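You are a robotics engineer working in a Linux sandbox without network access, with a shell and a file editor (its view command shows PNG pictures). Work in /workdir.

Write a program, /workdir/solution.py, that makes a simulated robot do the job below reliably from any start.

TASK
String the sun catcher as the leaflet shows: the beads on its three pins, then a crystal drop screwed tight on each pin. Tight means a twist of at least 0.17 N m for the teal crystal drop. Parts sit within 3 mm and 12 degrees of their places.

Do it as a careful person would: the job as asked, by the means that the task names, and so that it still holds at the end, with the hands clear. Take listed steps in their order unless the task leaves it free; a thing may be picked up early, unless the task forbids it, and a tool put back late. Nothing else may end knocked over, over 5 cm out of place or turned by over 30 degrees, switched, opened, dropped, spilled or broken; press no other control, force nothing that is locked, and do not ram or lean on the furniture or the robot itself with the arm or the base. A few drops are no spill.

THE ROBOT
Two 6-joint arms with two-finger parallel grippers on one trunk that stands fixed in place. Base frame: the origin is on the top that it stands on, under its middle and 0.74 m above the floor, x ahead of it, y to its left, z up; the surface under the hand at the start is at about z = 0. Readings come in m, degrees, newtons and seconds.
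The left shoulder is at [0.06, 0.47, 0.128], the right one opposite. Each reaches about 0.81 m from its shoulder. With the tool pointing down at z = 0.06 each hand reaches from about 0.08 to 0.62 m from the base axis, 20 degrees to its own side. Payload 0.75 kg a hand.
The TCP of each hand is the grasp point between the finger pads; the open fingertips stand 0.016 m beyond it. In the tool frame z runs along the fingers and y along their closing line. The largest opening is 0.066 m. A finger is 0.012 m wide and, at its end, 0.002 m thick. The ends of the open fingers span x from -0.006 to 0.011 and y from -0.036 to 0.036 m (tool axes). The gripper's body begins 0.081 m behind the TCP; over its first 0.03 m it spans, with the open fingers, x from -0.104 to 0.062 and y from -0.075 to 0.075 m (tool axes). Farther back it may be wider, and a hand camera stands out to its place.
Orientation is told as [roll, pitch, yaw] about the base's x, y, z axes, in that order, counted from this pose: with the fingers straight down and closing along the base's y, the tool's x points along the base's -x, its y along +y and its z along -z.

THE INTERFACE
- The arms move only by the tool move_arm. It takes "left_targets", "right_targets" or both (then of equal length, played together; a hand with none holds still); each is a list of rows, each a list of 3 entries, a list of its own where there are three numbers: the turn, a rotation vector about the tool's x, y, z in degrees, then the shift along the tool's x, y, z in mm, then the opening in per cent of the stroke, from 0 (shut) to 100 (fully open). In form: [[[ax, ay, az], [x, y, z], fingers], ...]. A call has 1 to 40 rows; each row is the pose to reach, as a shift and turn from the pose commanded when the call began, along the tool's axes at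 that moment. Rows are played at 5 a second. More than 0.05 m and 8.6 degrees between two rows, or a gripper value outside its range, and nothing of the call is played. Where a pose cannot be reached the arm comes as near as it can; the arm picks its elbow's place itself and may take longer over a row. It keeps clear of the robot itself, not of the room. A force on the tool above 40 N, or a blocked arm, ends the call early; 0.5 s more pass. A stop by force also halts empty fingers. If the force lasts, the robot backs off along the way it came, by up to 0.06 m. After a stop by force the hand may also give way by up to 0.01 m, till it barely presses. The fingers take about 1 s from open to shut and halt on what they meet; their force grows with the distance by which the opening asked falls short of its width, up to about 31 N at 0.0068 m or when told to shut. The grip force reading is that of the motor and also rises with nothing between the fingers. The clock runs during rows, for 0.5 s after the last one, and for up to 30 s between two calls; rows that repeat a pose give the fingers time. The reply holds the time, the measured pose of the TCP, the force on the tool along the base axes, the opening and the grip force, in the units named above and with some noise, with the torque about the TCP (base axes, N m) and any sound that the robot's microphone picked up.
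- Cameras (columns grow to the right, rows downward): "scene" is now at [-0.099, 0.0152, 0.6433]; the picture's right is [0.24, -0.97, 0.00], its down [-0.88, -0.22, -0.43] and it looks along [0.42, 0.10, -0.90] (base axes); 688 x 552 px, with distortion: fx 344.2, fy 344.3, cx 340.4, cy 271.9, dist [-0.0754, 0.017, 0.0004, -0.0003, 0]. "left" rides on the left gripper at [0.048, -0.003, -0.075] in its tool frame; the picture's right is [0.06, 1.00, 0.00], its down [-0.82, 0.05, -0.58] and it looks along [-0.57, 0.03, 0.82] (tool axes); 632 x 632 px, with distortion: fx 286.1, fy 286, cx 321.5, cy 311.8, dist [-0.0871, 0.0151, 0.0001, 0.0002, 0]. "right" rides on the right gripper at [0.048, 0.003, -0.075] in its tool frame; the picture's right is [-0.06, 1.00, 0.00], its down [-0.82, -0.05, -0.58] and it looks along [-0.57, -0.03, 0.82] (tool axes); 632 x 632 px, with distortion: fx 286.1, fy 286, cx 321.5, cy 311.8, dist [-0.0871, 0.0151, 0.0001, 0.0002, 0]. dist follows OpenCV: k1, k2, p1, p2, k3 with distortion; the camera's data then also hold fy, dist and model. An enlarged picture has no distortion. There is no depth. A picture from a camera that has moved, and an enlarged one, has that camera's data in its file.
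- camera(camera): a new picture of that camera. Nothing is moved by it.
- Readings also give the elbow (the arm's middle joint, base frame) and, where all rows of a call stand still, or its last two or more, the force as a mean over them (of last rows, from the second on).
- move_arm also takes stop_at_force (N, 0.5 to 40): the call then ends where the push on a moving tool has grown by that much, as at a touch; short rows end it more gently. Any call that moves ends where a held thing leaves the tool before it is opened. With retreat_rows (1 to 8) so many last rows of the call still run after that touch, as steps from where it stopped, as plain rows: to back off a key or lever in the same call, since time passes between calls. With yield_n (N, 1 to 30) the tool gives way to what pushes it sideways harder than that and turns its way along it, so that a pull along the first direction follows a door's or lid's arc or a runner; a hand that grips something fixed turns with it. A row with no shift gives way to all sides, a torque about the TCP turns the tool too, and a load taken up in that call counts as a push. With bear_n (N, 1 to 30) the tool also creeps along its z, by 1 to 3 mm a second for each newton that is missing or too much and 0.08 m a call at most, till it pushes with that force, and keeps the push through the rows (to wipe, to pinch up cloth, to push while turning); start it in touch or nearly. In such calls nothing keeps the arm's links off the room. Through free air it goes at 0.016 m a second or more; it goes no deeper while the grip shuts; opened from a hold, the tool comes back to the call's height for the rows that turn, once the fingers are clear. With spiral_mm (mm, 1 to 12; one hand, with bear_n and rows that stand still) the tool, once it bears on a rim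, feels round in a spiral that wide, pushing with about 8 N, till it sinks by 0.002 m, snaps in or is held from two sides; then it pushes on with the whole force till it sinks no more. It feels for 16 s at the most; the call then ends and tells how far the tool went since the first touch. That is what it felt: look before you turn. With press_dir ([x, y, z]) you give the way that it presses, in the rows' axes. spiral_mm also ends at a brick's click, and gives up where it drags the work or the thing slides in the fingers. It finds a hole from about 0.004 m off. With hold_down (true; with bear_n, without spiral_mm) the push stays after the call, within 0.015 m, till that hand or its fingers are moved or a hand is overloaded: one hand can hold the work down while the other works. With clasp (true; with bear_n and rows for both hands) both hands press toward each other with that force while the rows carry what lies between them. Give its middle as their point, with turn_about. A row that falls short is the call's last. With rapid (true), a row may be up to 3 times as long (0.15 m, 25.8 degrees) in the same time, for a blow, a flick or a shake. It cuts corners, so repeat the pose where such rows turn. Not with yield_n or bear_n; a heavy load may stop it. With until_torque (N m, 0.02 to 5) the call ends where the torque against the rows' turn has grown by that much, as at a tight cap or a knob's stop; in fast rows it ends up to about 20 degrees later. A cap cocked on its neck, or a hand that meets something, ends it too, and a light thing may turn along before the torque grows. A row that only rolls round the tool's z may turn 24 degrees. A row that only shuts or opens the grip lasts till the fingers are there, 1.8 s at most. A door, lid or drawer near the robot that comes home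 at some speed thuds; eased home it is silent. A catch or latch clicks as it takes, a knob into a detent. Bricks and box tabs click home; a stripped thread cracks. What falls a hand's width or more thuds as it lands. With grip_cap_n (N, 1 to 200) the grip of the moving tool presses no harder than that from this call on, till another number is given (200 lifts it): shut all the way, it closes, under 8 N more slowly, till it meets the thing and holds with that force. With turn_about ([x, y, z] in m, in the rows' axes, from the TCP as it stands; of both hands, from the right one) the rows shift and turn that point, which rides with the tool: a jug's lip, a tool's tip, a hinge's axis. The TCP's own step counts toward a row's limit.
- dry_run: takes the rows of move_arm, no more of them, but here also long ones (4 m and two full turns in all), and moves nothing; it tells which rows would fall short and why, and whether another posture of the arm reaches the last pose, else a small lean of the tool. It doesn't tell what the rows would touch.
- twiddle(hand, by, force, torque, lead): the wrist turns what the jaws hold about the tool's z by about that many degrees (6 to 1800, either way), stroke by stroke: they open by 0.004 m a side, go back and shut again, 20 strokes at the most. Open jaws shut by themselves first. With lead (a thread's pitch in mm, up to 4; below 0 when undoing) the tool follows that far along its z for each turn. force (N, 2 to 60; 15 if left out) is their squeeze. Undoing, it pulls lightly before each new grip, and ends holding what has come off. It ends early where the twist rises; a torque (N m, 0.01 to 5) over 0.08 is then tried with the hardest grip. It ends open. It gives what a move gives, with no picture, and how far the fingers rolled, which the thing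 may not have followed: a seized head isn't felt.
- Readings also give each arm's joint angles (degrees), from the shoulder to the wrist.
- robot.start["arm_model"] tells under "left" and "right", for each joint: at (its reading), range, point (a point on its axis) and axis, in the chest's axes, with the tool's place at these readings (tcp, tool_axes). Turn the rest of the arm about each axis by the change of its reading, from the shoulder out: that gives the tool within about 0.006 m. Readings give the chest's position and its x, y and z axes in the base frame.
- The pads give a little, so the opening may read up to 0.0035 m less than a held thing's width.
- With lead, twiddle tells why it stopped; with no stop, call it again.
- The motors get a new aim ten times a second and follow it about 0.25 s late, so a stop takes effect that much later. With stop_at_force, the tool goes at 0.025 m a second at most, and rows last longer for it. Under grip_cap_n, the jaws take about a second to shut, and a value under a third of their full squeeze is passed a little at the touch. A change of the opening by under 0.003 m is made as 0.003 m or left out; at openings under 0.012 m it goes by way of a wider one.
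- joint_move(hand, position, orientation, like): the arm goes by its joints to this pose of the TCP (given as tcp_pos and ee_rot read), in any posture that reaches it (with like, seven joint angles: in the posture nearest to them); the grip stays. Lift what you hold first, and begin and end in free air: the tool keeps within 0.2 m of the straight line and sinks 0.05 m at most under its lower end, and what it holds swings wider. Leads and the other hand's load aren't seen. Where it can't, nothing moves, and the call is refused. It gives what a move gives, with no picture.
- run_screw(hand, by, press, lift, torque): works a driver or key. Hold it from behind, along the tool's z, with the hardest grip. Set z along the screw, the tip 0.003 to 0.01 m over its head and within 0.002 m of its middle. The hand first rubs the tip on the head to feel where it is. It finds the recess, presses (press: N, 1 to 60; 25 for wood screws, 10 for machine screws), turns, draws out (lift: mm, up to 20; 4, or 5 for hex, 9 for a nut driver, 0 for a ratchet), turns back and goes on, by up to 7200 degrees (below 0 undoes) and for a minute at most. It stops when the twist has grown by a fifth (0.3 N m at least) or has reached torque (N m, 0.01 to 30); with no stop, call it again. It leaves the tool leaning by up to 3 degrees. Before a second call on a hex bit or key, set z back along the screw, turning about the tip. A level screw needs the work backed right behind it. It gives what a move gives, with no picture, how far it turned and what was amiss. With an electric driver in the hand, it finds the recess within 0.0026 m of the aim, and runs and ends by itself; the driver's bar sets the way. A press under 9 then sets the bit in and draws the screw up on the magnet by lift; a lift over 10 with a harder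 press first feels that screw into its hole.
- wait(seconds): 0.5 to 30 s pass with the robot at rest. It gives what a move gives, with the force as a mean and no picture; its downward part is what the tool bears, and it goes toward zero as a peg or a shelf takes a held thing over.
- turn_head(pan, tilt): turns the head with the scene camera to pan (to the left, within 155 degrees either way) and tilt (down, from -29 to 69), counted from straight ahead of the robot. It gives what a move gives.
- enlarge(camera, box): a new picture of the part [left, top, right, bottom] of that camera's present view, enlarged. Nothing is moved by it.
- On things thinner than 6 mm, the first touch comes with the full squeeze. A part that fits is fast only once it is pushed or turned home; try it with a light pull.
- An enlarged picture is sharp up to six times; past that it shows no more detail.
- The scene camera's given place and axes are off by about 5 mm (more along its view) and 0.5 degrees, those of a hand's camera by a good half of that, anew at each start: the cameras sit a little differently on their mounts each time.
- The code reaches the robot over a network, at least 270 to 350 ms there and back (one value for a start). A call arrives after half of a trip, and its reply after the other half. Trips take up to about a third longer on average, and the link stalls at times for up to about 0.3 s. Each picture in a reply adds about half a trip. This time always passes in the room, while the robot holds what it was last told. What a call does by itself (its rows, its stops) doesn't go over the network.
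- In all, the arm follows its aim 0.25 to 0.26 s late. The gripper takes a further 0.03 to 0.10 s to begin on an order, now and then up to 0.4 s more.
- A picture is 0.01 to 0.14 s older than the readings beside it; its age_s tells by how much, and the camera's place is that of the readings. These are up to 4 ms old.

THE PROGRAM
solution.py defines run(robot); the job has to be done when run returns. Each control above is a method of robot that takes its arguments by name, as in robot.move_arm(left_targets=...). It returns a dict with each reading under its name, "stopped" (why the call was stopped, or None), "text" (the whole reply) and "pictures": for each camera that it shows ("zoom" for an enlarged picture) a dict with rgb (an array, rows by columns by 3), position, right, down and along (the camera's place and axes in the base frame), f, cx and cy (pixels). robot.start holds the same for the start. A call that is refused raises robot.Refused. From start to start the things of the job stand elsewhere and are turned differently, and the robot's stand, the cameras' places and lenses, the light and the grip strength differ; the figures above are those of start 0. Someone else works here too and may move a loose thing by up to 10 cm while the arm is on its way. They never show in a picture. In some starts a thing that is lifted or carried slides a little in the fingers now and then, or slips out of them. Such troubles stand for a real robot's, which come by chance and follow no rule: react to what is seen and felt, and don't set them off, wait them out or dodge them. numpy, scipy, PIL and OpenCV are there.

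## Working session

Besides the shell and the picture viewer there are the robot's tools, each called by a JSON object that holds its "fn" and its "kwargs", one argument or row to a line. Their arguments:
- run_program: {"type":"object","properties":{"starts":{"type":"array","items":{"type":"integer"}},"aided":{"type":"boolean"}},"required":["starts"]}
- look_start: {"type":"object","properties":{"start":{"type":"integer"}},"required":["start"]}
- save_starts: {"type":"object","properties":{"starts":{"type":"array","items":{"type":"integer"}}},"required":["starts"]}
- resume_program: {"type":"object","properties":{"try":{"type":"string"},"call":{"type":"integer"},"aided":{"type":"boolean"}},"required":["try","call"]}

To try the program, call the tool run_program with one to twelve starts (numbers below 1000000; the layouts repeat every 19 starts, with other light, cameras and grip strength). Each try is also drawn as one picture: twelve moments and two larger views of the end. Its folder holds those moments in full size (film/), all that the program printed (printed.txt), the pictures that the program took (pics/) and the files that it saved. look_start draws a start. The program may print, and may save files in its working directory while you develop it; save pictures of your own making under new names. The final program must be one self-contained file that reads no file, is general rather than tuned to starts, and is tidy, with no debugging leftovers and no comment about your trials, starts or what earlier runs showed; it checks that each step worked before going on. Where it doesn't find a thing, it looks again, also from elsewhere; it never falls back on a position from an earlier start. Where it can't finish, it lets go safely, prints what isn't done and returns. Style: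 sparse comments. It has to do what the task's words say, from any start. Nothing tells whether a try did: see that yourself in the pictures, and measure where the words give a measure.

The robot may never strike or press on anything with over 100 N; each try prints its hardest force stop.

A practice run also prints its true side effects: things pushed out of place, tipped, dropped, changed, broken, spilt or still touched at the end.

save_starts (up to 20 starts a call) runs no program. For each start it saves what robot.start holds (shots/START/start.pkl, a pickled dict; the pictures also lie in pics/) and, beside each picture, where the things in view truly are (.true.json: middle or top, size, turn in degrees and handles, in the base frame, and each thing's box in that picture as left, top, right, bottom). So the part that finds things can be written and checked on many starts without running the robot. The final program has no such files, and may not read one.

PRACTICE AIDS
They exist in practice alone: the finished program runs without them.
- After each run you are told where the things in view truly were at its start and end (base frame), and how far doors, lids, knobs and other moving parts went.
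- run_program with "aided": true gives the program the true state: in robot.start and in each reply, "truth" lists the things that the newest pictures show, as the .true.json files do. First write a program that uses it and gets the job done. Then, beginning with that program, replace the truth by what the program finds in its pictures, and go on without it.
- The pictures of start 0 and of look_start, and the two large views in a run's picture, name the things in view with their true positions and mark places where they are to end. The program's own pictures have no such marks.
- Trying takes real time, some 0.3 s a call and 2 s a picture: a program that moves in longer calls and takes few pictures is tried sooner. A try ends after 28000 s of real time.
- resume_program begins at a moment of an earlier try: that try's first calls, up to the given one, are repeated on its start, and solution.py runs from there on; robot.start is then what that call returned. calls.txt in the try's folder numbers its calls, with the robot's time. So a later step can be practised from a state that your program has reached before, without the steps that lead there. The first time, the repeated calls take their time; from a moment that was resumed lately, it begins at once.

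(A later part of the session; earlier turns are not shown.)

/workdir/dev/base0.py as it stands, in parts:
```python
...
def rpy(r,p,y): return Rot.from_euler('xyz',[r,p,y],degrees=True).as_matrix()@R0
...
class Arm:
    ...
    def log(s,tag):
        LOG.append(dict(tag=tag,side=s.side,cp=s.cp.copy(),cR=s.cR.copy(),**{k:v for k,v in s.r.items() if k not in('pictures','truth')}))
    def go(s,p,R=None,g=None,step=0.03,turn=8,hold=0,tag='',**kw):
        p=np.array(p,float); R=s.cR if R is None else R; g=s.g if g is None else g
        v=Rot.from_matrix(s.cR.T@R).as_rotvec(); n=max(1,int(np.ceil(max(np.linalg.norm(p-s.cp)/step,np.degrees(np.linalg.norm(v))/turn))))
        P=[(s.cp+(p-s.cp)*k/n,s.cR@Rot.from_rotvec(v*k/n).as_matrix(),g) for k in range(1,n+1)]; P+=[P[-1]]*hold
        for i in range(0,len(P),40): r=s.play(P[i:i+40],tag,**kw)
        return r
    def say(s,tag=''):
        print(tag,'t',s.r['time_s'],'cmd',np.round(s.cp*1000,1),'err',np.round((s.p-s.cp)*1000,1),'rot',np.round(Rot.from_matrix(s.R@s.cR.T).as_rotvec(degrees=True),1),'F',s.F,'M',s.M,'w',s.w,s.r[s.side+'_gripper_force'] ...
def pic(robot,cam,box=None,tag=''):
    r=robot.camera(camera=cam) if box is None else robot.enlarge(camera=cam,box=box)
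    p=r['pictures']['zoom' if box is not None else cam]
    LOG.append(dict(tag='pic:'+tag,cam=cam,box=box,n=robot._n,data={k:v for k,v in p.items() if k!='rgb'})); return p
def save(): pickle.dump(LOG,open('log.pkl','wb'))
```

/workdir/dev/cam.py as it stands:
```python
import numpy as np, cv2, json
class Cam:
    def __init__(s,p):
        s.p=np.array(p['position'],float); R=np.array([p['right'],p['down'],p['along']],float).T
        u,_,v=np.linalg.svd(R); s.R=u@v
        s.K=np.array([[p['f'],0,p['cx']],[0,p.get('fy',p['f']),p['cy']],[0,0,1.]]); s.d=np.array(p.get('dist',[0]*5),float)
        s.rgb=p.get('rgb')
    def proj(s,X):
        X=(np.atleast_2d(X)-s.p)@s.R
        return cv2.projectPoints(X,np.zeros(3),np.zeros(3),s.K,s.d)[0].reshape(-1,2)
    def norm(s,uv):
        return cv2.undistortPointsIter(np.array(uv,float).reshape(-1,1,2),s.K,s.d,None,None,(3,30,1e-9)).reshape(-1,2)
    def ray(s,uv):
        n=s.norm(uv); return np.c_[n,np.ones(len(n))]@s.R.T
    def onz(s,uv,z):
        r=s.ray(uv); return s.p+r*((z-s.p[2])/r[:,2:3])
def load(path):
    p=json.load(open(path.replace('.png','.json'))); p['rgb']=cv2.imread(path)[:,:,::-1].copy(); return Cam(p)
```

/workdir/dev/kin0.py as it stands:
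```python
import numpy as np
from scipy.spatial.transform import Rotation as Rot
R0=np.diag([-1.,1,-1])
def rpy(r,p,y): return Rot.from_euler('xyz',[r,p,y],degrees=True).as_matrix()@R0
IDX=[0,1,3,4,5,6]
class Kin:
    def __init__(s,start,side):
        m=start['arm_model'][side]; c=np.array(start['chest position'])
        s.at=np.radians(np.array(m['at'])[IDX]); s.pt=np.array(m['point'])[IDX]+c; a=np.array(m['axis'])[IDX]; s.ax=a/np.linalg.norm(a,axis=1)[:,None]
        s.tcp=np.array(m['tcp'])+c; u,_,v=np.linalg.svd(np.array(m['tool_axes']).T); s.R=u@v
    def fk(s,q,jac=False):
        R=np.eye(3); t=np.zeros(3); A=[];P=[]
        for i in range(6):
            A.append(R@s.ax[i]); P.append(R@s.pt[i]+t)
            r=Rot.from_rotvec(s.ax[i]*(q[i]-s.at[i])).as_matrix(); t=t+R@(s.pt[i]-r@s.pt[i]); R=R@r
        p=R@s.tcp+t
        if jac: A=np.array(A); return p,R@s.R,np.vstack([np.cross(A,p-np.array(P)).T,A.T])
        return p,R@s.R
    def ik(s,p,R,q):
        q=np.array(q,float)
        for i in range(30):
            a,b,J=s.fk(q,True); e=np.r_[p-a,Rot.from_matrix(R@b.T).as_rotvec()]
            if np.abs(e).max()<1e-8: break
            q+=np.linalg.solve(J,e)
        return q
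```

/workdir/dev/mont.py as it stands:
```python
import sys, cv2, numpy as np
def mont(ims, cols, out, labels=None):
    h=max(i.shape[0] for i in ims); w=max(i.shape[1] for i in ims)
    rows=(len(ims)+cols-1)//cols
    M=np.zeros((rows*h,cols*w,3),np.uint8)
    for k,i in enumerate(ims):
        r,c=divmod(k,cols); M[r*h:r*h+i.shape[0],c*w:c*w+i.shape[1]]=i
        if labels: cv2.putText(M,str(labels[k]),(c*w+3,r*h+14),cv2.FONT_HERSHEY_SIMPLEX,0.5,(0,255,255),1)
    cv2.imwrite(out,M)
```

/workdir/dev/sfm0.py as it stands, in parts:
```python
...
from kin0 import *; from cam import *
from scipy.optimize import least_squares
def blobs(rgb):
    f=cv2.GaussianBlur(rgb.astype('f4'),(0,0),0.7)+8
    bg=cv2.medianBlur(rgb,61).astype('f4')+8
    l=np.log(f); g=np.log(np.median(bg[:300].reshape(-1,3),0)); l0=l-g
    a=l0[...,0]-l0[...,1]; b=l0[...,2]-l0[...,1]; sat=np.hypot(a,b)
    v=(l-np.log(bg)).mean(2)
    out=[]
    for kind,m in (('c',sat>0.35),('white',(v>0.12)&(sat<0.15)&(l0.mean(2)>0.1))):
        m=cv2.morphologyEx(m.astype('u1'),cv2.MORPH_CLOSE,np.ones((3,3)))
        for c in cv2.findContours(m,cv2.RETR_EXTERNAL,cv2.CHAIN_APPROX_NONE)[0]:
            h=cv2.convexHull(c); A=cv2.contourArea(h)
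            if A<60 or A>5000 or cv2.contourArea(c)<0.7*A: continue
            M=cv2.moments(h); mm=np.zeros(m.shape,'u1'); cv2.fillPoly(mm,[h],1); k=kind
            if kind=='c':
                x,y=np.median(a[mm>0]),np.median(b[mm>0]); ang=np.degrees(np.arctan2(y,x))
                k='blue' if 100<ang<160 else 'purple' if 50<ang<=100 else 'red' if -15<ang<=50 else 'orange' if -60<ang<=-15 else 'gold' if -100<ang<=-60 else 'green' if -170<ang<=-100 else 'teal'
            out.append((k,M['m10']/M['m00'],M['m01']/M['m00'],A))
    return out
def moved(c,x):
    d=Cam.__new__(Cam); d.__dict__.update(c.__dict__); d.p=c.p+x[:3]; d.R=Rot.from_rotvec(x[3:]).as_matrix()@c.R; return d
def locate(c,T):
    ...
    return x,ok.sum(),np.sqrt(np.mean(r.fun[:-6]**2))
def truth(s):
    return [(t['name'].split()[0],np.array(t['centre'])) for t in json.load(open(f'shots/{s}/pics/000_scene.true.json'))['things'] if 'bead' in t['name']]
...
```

```bash
cd /workdir; cat > dev/exp2.py <<'E'
def zoomat(robot,cam,uv,size,tag):
    u=int(np.clip(uv[0]-size/2,0,632-size)); v=int(np.clip(uv[1]-size/2,0,632-size))
    return pic(robot,cam,[u,v,u+size,v+size],tag)
def run(robot):
    L=Arm(robot,'left'); Rr=Arm(robot,'right')
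    T=[(t['name'].split()[0],np.array(t['centre'])) for t in robot.start['truth'] if 'bead' in t['name']]
    rng=np.random.default_rng(1)
    S=np.array([0.233,0.104,0])
    def look(A,X=None,tag='',size=105):
        c=Cam(pic(robot,A.side,tag=tag))
        if X is None: return c
        try: x,n,e=locate(c,T)
        except Exception: n=0
        if n>=4: A.x=x
        d=moved(c,A.x); uv=d.proj(X)[0]
        B=blobs(c.rgb); k=min(B,key=lambda b:np.hypot(b[1]-uv[0],b[2]-uv[1]))
        if np.hypot(k[1]-uv[0],k[2]-uv[1])<25 and tag not in('stand','drop'): uv=k[1:3]
        zoomat(robot,A.side,uv,size,tag); return c
    L.x=np.r_[0,0.001,0.003,np.radians([-2,2.8,5])]
    for p,r in [((0.233,0.104,0.2),(0,0,0)),((0.233,0.104,0.2),(0,0,-50)),((0.233,0.104,0.2),(0,0,-100)),((0.233,0.104,0.2),(0,0,-140)),((0.233,0.104,0.2),(0,0,-60)),((0.17,0.104,0.17),(0,-25,0)),((0.22,0.19,0.15),(-30,0,-50))]:
        L.go(p,rpy(*r),hold=1); look(L,S+[0,0,0.07],'stand',260)
    L.go([0.233,0.2,0.22],rpy(0,0,-60))
    for g in (100,60,30):
        L.go(L.cp,g=g,hold=2); L.say('g')
        for u in (-1,1): zoomat(robot,'left',(319+u*(g*0.9+3),280+u*g*0.05),105,'finger%d'%g)
    L.go(L.cp,g=100)
    for name,X,yaw in [('orange',(0.2,0.227,0.01),-100),('green',(0.225,0.267,0.008),-100),('gold',(0.134,0.33,0.005),-60),('drop',(0.282,0.36,0.01),-60),('blue',(0.245,0.445,0.01),0),('white',(0.331,0.197,0.008),-90),('red',(0.047,0.119,0.009),-90)]:
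        X=np.array(X)
        for tilt,dy,h in ((0,0,0.03),(0,-40,0.03),(25,0,0.035),(-25,0,0.05)):
            if name=='gold' and tilt>0: continue
            R=rpy(0,-tilt,yaw+dy)
            if L.cp[2]>0.15: L.go([X[0],X[1],0.2],R)
            L.go(X+[0,0,0.07],R); L.go(X+[0,0,h]-R[:,2]*0.005+R[:,0]*0.0,R,hold=1); L.say(name); look(L,X,name,130 if name=='drop' else 105)
        L.go([X[0],X[1],0.2],rpy(0,0,yaw))
    L.go([0.2,0.2,0.22],rpy(0,0,-45))
    for A,sg in ((L,1),(Rr,-1)):
        for i in range(22):
            p=np.array([rng.uniform(0.15,0.33),rng.uniform(-0.02,0.35) if sg>0 else rng.uniform(-0.25,0.03),rng.uniform(0.19,0.25)])
            if sg>0 and p[1]<0.02: p[2]=0.19
            yaw=-sg*rng.uniform(-30,130); R=rpy(rng.uniform(-20,20),rng.uniform(-25,15),yaw)
            A.go(p,R,hold=1); A.say('rand'); look(A,tag='rand')
        if sg>0: L.go([0.3,0.42,0.25],rpy(0,0,0))
    save()
E
python3 - <<'E'
import re
s=open('dev/sfm0.py').read(); s=s[s.index('def blobs'):s.index('def truth')]
open('solution.py','w').write(open('dev/base0.py').read()+open('dev/cam.py').read()+'from scipy.optimize import least_squares\n'+s+open('dev/exp2.py').read())
E
```

```text
(no output)
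```

{"fn": "run_program", "kwargs": {
  "starts": [1],
  "aided": true
}}

```text
start 1: the program ran to its end; ended at 338 s after 244 calls; force stops 0; side effects: none; picture: runs/005_start1/film.png
truly, at the start (base frame, m): gold spacer bead middle [0.134, 0.33, 0.005], turned 146.0 degrees; blue barrel bead middle [0.245, 0.445, 0.01], turned -98.0 degrees; white pearl bead middle [0.35, 0.069, 0.008], turned 117.0 degrees; green faceted bead middle [0.343, 0.362, 0.008], turned 62.0 degrees; gold spacer bead middle [0.085, -0.049, 0.005], turned 123.0 degrees; red round bead middle [0.047, 0.119, 0.009], turned -114.0 degrees; white pearl bead middle [0.21, -0.077, 0.008], turned 59.0 degrees; orange faceted bead middle [0.2, 0.227, 0.01], turned -168.0 degrees; white pearl bead middle [0.331, 0.197, 0.008], turned -52.0 degrees; blue barrel bead middle [0.24, -0.141, 0.01], turned 47.0 degrees; green faceted bead middle [0.286, -0.104, 0.008], turned -169.0 degrees; gold spacer bead middle [0.241, -0.031, 0.005], turned -81.0 degrees; blue barrel bead middle [0.384, 0.145, 0.01], turned -99.0 degrees; white pearl bead middle [0.305, 0.097, 0.008], turned -89.0 degrees; green faceted bead middle [0.225, 0.267, 0.008], turned 73.0 degrees; teal crystal drop middle [0.154, -0.145, 0.01], turned 22.0 degrees
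truly, at the end (base frame, m): gold spacer bead middle [0.134, 0.33, 0.005], turned 146.0 degrees; blue barrel bead middle [0.245, 0.445, 0.01], turned -98.0 degrees; white pearl bead middle [0.35, 0.069, 0.008], turned 117.0 degrees; green faceted bead middle [0.343, 0.362, 0.008], turned 62.0 degrees; gold spacer bead middle [0.085, -0.049, 0.005], turned 123.0 degrees; red round bead middle [0.047, 0.119, 0.009], turned -114.0 degrees; white pearl bead middle [0.21, -0.077, 0.008], turned 59.0 degrees; orange faceted bead middle [0.2, 0.227, 0.01], turned -168.0 degrees; white pearl bead middle [0.331, 0.197, 0.008], turned -52.0 degrees; blue barrel bead middle [0.24, -0.141, 0.01], turned 47.0 degrees; green faceted bead middle [0.286, -0.104, 0.008], turned -169.0 degrees; gold spacer bead middle [0.241, -0.031, 0.005], turned -81.0 degrees; blue barrel bead middle [0.384, 0.145, 0.01], turned -99.0 degrees; white pearl bead middle [0.305, 0.097, 0.008], turned -89.0 degrees; green faceted bead middle [0.225, 0.267, 0.008], turned 73.0 degrees; teal crystal drop middle [0.154, -0.145, 0.01], turned 22.0 degrees
 M [ 0.1  -0.01 -0.04] w 0.0659 0.0 
rand t 286.4 cmd [ 183.8 -140.1  203.9] err [ -3.4 -18.4 -10.8] rot [-0.6 -1.8 -7.3] F [ 1.2 -3.7 -1.7] M [ 0.03 -0.01  0.05] w 0.0659 0.0 
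rand t 290.1 cmd [262.5 -55.8 221.3] err [  1.6 -27.2  -9.3] rot [-0.5 -1.4 -6.5] F [-4.4 -5.4 -2.5] M [ 0.05 -0.04  0.03] w 0.0659 0.0 
rand t 292.4 cmd [186.2  26.7 235.5] err [ 13.4 -17.7 -19.5] rot [-1.8 -1.5 -7.2] F [1.5 4.3 0.9] M [-0.11  0.06  0.01] w 0.0659 0.1 
rand t 295.0 cmd [ 218.7 -108.9  191. ] err [ -2.9 -19.4 -11.4] rot [-0.9 -1.4 -7.4] F [1.6 4.4 0.8] M [-0.04  0.03  0.04] w 0.0659 0.0 
rand t 298.3 cmd [ 284.7 -126.   202.6] err [ -6.8 -28.6 -10.2] rot [-0.7 -1.  -7.1] F [1.9 4.4 1.8] M [-0.08  0.09 -0.08] w 0.0659 0.1 
rand t 301.3 cmd [ 329.8 -176.6  240.9] err [-15.8 -36.7  -8.3] rot [-0.3 -1.3 -6.5] F [-3.3 -2.1 -2.7] M [ 0.05 -0.07  0.05] w 0.0659 0.1 
rand t 304.2 cmd [215.3 -37.  191.6] err [  7.2 -24.1 -13. ] rot [-0.8 -1.6 -7.1] F [-1.7 -5.6 -2.1] M [0.07 0.02 0.05] w 0.0659 0.1 
rand t 307.0 cmd [ 173.  -187.7  223.7] err [-12.6 -12.9 -12.9] rot [-0.5 -2.2 -7.2] F [1.  3.6 0.8] M [-0.01  0.   -0.05] w 0.0659 0.1 
rand t 310.0 cmd [305.  -44.9 226.1] err [  1.8 -33.4  -9.7] rot [-0.9 -1.2 -6.3] F [-3.3 -4.  -2.3] M [-0.02  0.05  0.01] w 0.0659 0.1 
rand t 313.6 cmd [163.5  19.6 222.4] err [ 16.1 -18.  -12.5] rot [-0.8 -1.8 -7.7] F [-1.6 -7.8 -3.5] M [ 0.04  0.   -0.11] w 0.0659 0.0 
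rand t 316.6 cmd [ 156.1 -197.7  230.5] err [-12.1 -10.7 -12.7] rot [-0.3 -1.7 -7.2] F [1.8 4.2 1. ] M [0.08 0.04 0.07] w 0.0659 0.0 
rand t 319.4 cmd [ 177.8 -107.1  198.6] err [ -4.6 -14.1 -12.7] rot [-0.8 -2.  -7.2] F [-0.2  4.2  0.8] M [-0.07 -0.01 -0.09] w 0.0659 0.0 
rand t 322.2 cmd [ 158.3 -201.   201.5] err [-14.8 -13.9 -12.2] rot [-0.3 -2.2 -6.6] F [-1.7 -3.3 -1.7] M [ 0.07 -0.07  0.07] w 0.0659 0.1 
rand t 325.5 cmd [321.7 -27.  230.3] err [  3.7 -38.9  -7.5] rot [-0.9 -1.5 -7.4] F [-5.4 -4.2 -2.1] M [ 0.   -0.06 -0.09] w 0.0659 0.1 
rand t 328.5 cmd [ 171.3 -149.1  195.6] err [ -6.  -15.  -12.1] rot [-0.5 -1.7 -7.2] F [1.  3.7 1.4] M [0.04 0.01 0.08] w 0.0659 0.0 
rand t 330.6 cmd [ 201.9 -222.6  234.5] err [-18.4 -16.7  -7.8] rot [ 0.  -1.9 -7.1] F [0.9 3.2 1.7] M [ 0.04 -0.05 -0.07] w 0.0659 0.0 
rand t 333.6 cmd [227.3 -58.1 199.4] err [  4.2 -26.3 -11.8] rot [-0.7 -1.7 -7.2] F [-0.5 -6.7 -1.4] M [0.03 0.01 0.08] w 0.0659 0.0 
rand t 337.3 cmd [ 189.  -133.9  217.8] err [ -6.2 -15.7 -11.1] rot [-0.4 -1.9 -6.9] F [1.1 4.1 1.4] M [ 0.04 -0.02 -0.06] w 0.0659 0.1
```

```bash
cd /workdir; awk '{print $1,$3,$4,$5,$6,$7,$8,$9,$10,$11,$12,$13,$14,$15,$16,$17,$18}' runs/005_start1/printed.txt | sed -n '4p;12p;16p;24p;31,60p' | cut -c1-100; python3 - <<'E'
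import sys,pickle; sys.path.insert(0,'dev')
from kin0 import *
from mont import *
L=pickle.load(open('runs/005_start1/log.pkl','rb'))
import os
Z=[(l['tag'][4:],l['n']) for l in L if l['tag'].startswith('pic') and l['box']]
print(Z)
print([ (l['time_s'],l['stopped'],l['text'][:200]) for l in L if 'text' in l and (l['stopped'] or 'short' in l['text'] or 'reach' in l['text'])][:5])
print([l['text'] for l in L if l.get('side')=='right'][0])
rd=lambda n:cv2.resize(cv2.imread('runs/005_start1/pics/%03d_zoom.png'%n),None,fx=0.5,fy=0.5,interpolation=cv2.INTER_AREA)
mont([rd(n) for t,n in Z[13:]],7,'view/a.png',Z[13:])
mont([cv2.imread('runs/005_start1/pics/%03d_zoom.png'%Z[i][1]) for i in (0,2,5,7,8,11)],3,'view/b.png')
E
```

```text
orange 43.6 cmd [200. 227. 45.] err [ 1.7 -1.1 2.4] rot [-0. -0.7 -0.1] F [
gold 86.7 cmd [134. 330. 40.] err [ 3.1 -0.4 1.4] rot [-0.2 -0.7 -0.1] F [
drop 108.4 cmd [282. 360. 45.] err [ 2.3 -1.9 1.8] rot [-0.1 -0.8 -0.3] F [
white 154.3 cmd [331. 197. 43.] err [3. 0. 4.7] rot [-0. -0.6 0.1] F [ 0.3
rand 194.3 cmd [242.1 331.7 198.6] err [ 2. -1.7 1.2] rot [-0. -0.6 0.1] F [
rand 199.7 cmd [299. 131.4 223. ] err [ 0.7 1.7 -1.8] rot [ 0.5 -0.2 0.
rand 203.3 cmd [209.4 271.7 208.2] err [ 0.6 -2. -0.8] rot [ 0.3 -0.6 0.1] F
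rand 206.1 cmd [186.6 77.1 235. ] err [ 2.9 1.8 -5.3] rot [ 0.7 -0.6 0.
rand 209.5 cmd [323.1 248.2 222.5] err [ 3.6 -2.2 -2.4] rot [ 0.7 -0.1 0.2] F
rand 213.2 cmd [242.9 22.9 227.4] err [-0.1 -0.3 -3.6] rot [ 0.9 -0.3 0.5] F [-3.2
rand 217.8 cmd [157.1 175.6 217.6] err [ 0.8 -2.9 -4.1] rot [ 1.1 -0.5 -1. ]
rand 221.1 cmd [256.7 76.2 240.4] err [-2.7 -0.8 -1.6] rot [ 0.8 -0.4 -0.2] F [-3.4
rand 224.2 cmd [176.6 283.3 231. ] err [ 0.1 -2. -1.2] rot [ 0.4 -0.6 0.1]
rand 227.8 cmd [184.4 10.2 190. ] err [ 3.4 4.1 -4.2] rot [ 1.4 -0.7 -0.2]
rand 230.0 cmd [199.3 -17.4 190. ] err [-1.7 3.4 -5.7] rot [ 1.5 -0.5 -0.7] F
rand 233.1 cmd [188.7 216.6 238.3] err [ 1.7 -4.2 -2.7] rot [ 0.7 -0.7 0. ]
rand 238.4 cmd [311. 136.4 225.4] err [-1.7 0.6 -1.2] rot [ 0.6 -0.2 -0.8] F [-3.2
rand 241.2 cmd [298.8 307.6 229.6] err [-1.3 -3.1 -0.9] rot [0.1 0.1 0.1] F [ 1.5
rand 244.9 cmd [299.6 3.2 190. ] err [ 2.5 3.2 -4.4] rot [ 1.1 -0.3 -0.1]
rand 247.2 cmd [274.4 46.1 213.8] err [ 4.5 -1. -10.8] rot [ 1.7 -0.2 -0.2] F
rand 251.7 cmd [169.1 214.3 212.8] err [ 2.9 -1.1 -2.1] rot [ 0.4 -0.7 0.9] F
rand 254.8 cmd [306.1 213.9 238.6] err [-3.5 -0.4 -2.9] rot [ 0.6 -0.2 -0.6] F [-3.2
rand 257.7 cmd [329.3 70. 205.4] err [ 2.5 3. -2.5] rot [ 1. -0.4 0. ]
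rand 260.9 cmd [275.6 27.6 212.6] err [ 0.9 1.6 -4.1] rot [ 1. -0.4 0.5] F
rand 264.3 cmd [255.6 290.7 233.6] err [ 1.2 -2.4 0.7] rot [ 0.4 -0.4 0. ]
rand 267.6 cmd [169.8 55.2 207. ] err [ 2.5 3.2 -5. ] rot [ 1.1 -0.6
rand 275.4 cmd [324.9 -33.1 237.5] err [ 8.4 -35.7 -10.5] rot [-0.4 -1.5 -7.8] F [3.
rand 278.4 cmd [ 274.1 -109.9 194.6] err [ -0.6 -27.7 -11.1] rot [-0.8 -1.2 -7. ]
rand 281.3 cmd [241.1 -30.2 207.7] err [ 3.7 -27.2 -11.4] rot [-0.8 -1.5 -7.2] F [-2.9
rand 283.9 cmd [ 323.7 -137.5 207.7] err [ -8.6 -31.6 -10. ] rot [-0.4 -1.2 -7.1]
rand 286.4 cmd [ 183.8 -140.1 203.9] err [ -3.4 -18.4 -10.8] rot [-0.6 -1.8 -7.3] F
rand 290.1 cmd [262.5 -55.8 221.3] err [ 1.6 -27.2 -9.3] rot [-0.5 -1.4 -6.5] F [-4.4
rand 292.4 cmd [186.2 26.7 235.5] err [ 13.4 -17.7 -19.5] rot [-1.8 -1.5 -7.2] F [1.5
rand 295.0 cmd [ 218.7 -108.9 191. ] err [ -2.9 -19.4 -11.4] rot [-0.9 -1.4 -7.4]
[('stand', 4), ('stand', 7), ('stand', 10), ('stand', 13), ('stand', 16), ('stand', 19), ('stand', 22), ('finger100', 25), ('finger100', 26), ('finger60', 28), ('finger60', 29), ('finger30', 31), ('finger30', 32), ('orange', 38), ('orange', 42), ('orange', 46), ('orange', 50), ('green', 56), ('green', 60), ('green', 64), ('green', 68), ('gold', 74), ('gold', 78), ('gold', 82), ('drop', 88), ('drop', 92), ('drop', 96), ('drop', 100), ('blue', 106), ('blue', 110), ('blue', 114), ('blue', 118), ('white', 124), ('white', 128), ('white', 132), ('white', 136), ('red', 142), ('red', 146), ('red', 150), ('red', 154)]
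[(275.4, None, 'time_s: 275.4\nleft_tcp_pos: [0.2991, 0.4184, 0.2495]\nleft_ee_rot: [-0.1, 0.0, -0.2]\nleft_ft_force: [-2.3, -0.5, -1.8]\nleft_moment: [-0.01, -0.06, 0.08]\nleft_width: 0.0659\nleft_gripper_force: 0.1\nleft_')]
time_s: 275.4
left_tcp_pos: [0.2991, 0.4184, 0.2495]
left_ee_rot: [-0.1, 0.0, -0.2]
left_ft_force: [-2.3, -0.5, -1.8]
left_moment: [-0.01, -0.06, 0.08]
left_width: 0.0659
left_gripper_force: 0.1
left_joint angles: [12.1, -21.6, 0.0, 107.7, 0.1, 93.9, 11.9]
left_elbow: [0.0061, 0.4819, 0.4289]
right_tcp_pos: [0.3333, -0.0688, 0.227]
right_ee_rot: [2.3, 12.0, 83.4]
right_ft_force: [3.0, 4.5, 2.2]
right_moment: [-0.05, -0.01, -0.04]
right_width: 0.0659
right_gripper_force: 0.0
right_joint angles: [57.1, 43.8, 0.0, 22.9, -4.0, 125.0, -28.1]
right_elbow: [0.1959, -0.2599, 0.3039]
right hand out of reach, approached as far as the arm can: row 14 (row 14: joint 5 at its end (1 is at the shoulder); short by 0.007 m and 1.0 degrees)
right joints allow a turn about the tool's z of: [200.0, -140.0]
chest position: [0.0001, 0.0001, 0.128]
chest axes: [[1.0, 0.0, 0.0], [0.0, 1.0, 0.0], [0.0, 0.0, 1.0]]
head pan, tilt: [15.4, 61.4][ WARN:0@0.012] global loadsave.cpp:275 findDecoder imread_('runs/005_start1/pics/038_zoom.png'): can't open/read file: check file path/integrity
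Traceback (most recent call last):
  File "<stdin>", line 11, in <module>
  File "<stdin>", line 10, in <lambda>
cv2.error: OpenCV(4.12.0) /io/opencv/modules/imgproc/src/resize.cpp:4208: error: (-215:Assertion failed) !ssize.empty() in function 'resize'
```

View /workdir/view/a.png

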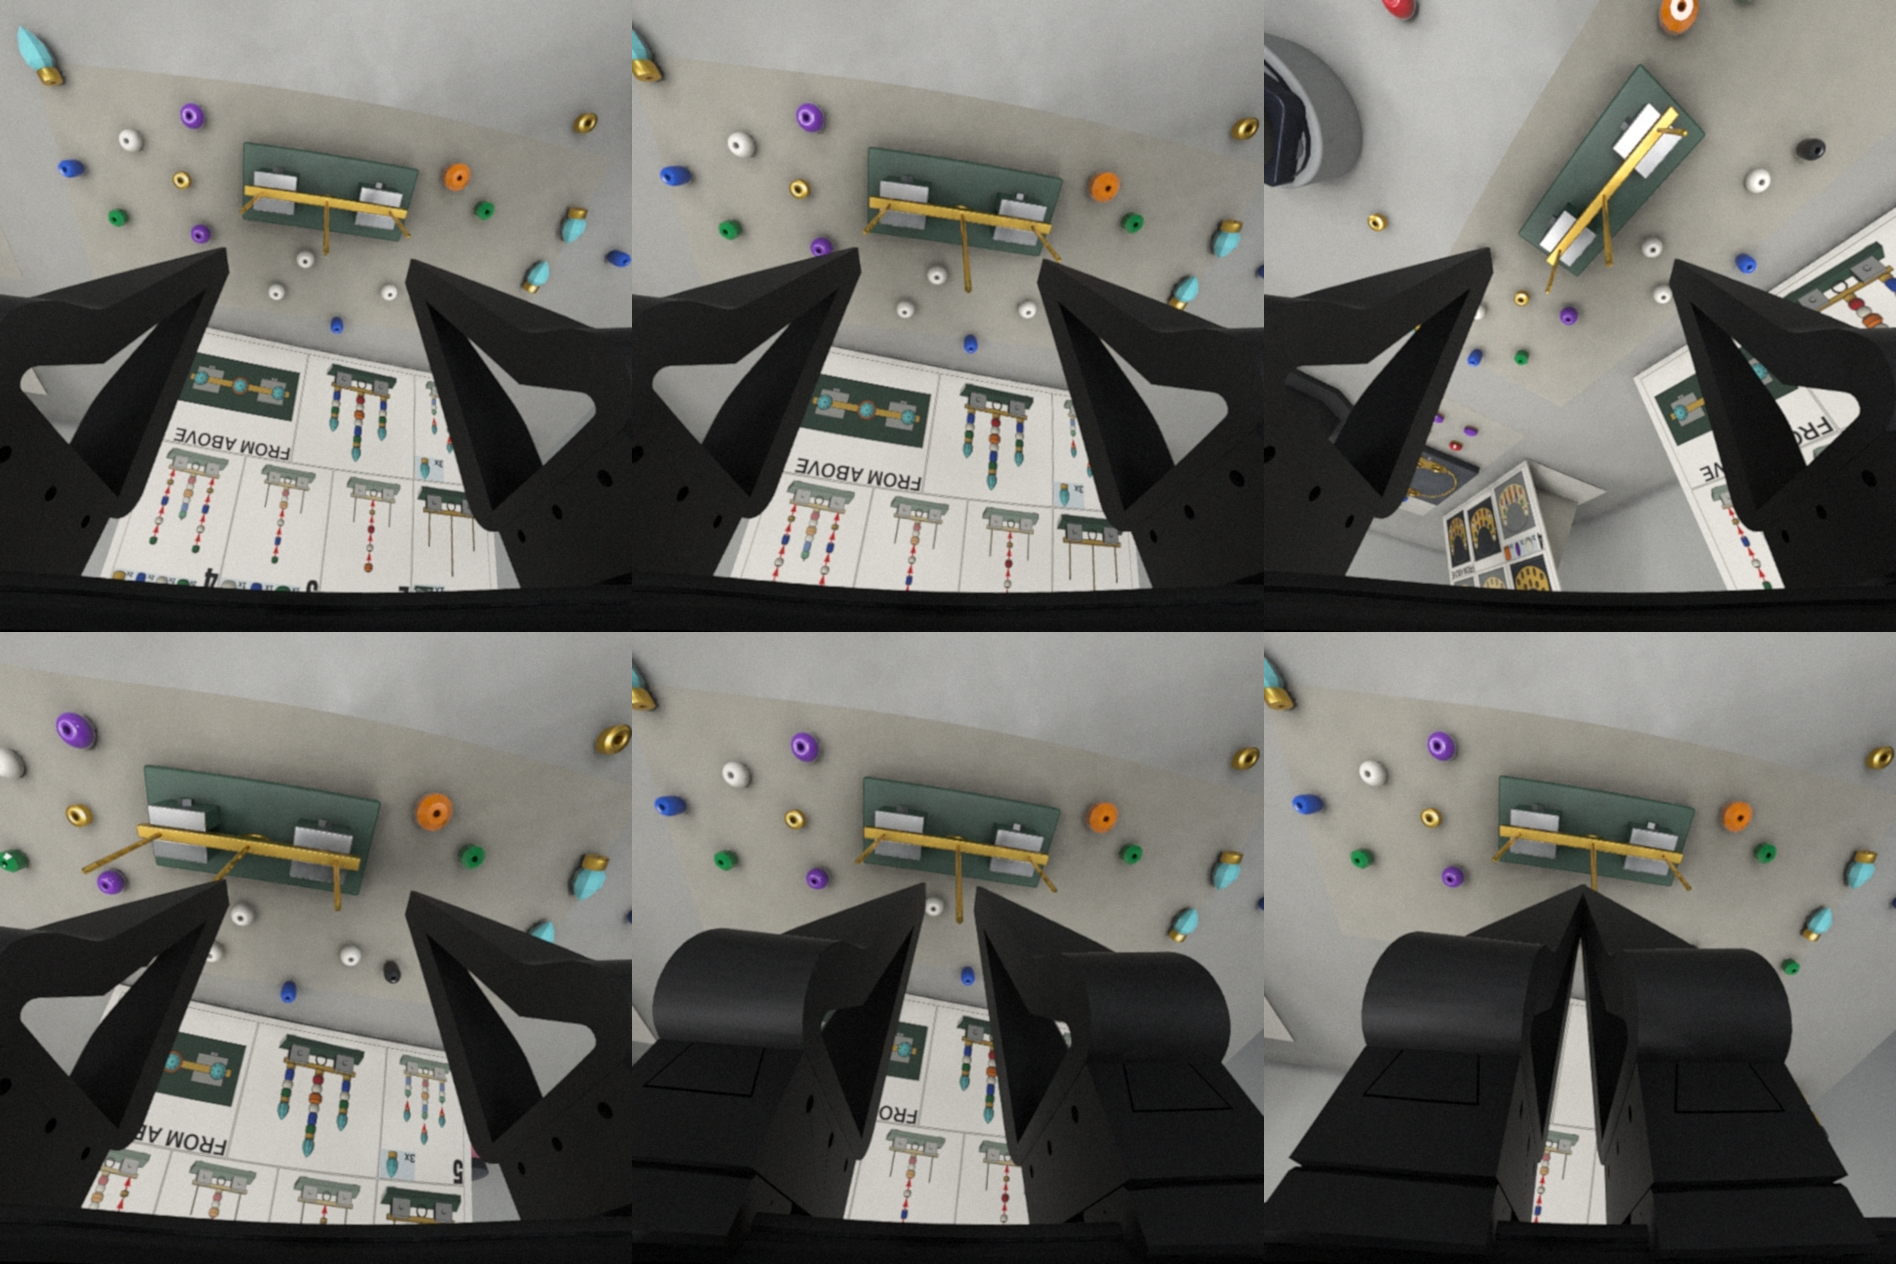

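View /workdir/view/b.png

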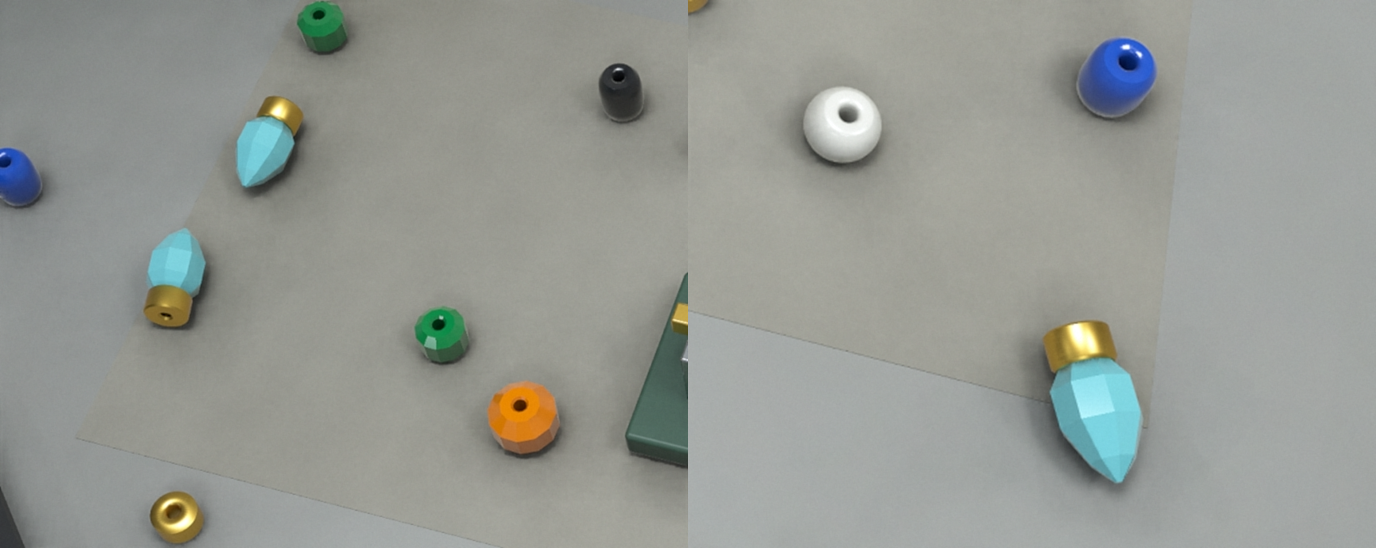

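```bash
cd /workdir; ls runs/005_start1/pics | grep png | tr '\n' ' '; ls runs/005_start1; du -sh runs/005_start1; df -h /workdir | tail -1
```

```text
000_left.png 000_right.png 000_scene.png 002_left.png 003_zoom.png 006_left.png 007_zoom.png 009_left.png 010_zoom.png 013_left.png 014_zoom.png 016_left.png 017_zoom.png 020_left.png 021_zoom.png 024_left.png 025_zoom.png 028_zoom.png 029_zoom.png 032_zoom.png 033_zoom.png 035_zoom.png 036_zoom.png 043_left.png 044_zoom.png 047_left.png 048_zoom.png 052_left.png 053_zoom.png 057_left.png 058_zoom.png 064_left.png 065_zoom.png 069_left.png 070_zoom.png 074_left.png 075_zoom.png 078_left.png 079_zoom.png 086_left.png 087_zoom.png 091_left.png 092_zoom.png 095_left.png 096_zoom.png 103_left.png 104_zoom.png 108_left.png 109_zoom.png 112_left.png 113_zoom.png 117_left.png 118_zoom.png 124_left.png 125_zoom.png 129_left.png 130_zoom.png 133_left.png 134_zoom.png 138_left.png 139_zoom.png 145_left.png 146_zoom.png 150_left.png 151_zoom.png 154_left.png 155_zoom.png 159_left.png 160_zoom.png 166_left.png 167_zoom.png 170_left.png 171_zoom.png 175_left.png 176_zoom.png 179_left.png 180_zoom.png 185_left.png 187_left.png 190_left.png 192_left.png 194_left.png 196_left.png 199_left.png 201_left.png 203_left.png 205_left.png 208_left.png 210_left.png 212_left.png 214_left.png 217_left.png 219_left.png 221_left.png 223_left.png 225_left.png 228_left.png 230_left.png 232_left.png 236_right.png 238_right.png 240_right.png 242_right.png 244_right.png 247_right.png 249_right.png 251_right.png 253_right.png 255_right.png 257_right.png 260_right.png 262_right.png 264_right.png 266_right.png 268_right.png 270_right.png 273_right.png 275_right.png 277_right.png 279_right.png 281_right.png calls.txt
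film
film.png
log.pkl
pics
printed.txt
solution.py
70M	runs/005_start1
/dev/vda        252G  1.6G   80G   2% /
```

```bash
cd /workdir; cat > dev/logs.py <<'E'
import pickle,glob,numpy as np,cv2
from cam import *
def pics(run):
    L=pickle.load(open(f'runs/{run}/log.pkl','rb')); F=[f for f in sorted(glob.glob(f'runs/{run}/pics/*.png')) if '/000_' not in f]
    out=[];last=None
    for l in L:
        if l['tag'].startswith('pic'): out.append(dict(tag=l['tag'][4:],cam=l['cam'],zoom=l['box'] is not None,file=F[len(out)],read=last))
        else: last=l
    assert len(out)==len(F)
    return out
E
python3 - <<'E'
import sys; sys.path.insert(0,'dev')
from logs import *; from mont import *
Z=[p for p in pics('005_start1') if p['zoom']]
rd=lambda p:cv2.resize(cv2.imread(p['file']),None,fx=0.42,fy=0.42,interpolation=cv2.INTER_AREA)
mont([rd(p) for p in Z[13:]],7,'view/a.png',[p['file'][-12:-9] for p in Z[13:]])
mont([cv2.imread(Z[i]['file']) for i in (0,2,5,7,8,11)],3,'view/b.png')
E
```

```text
(no output)
```

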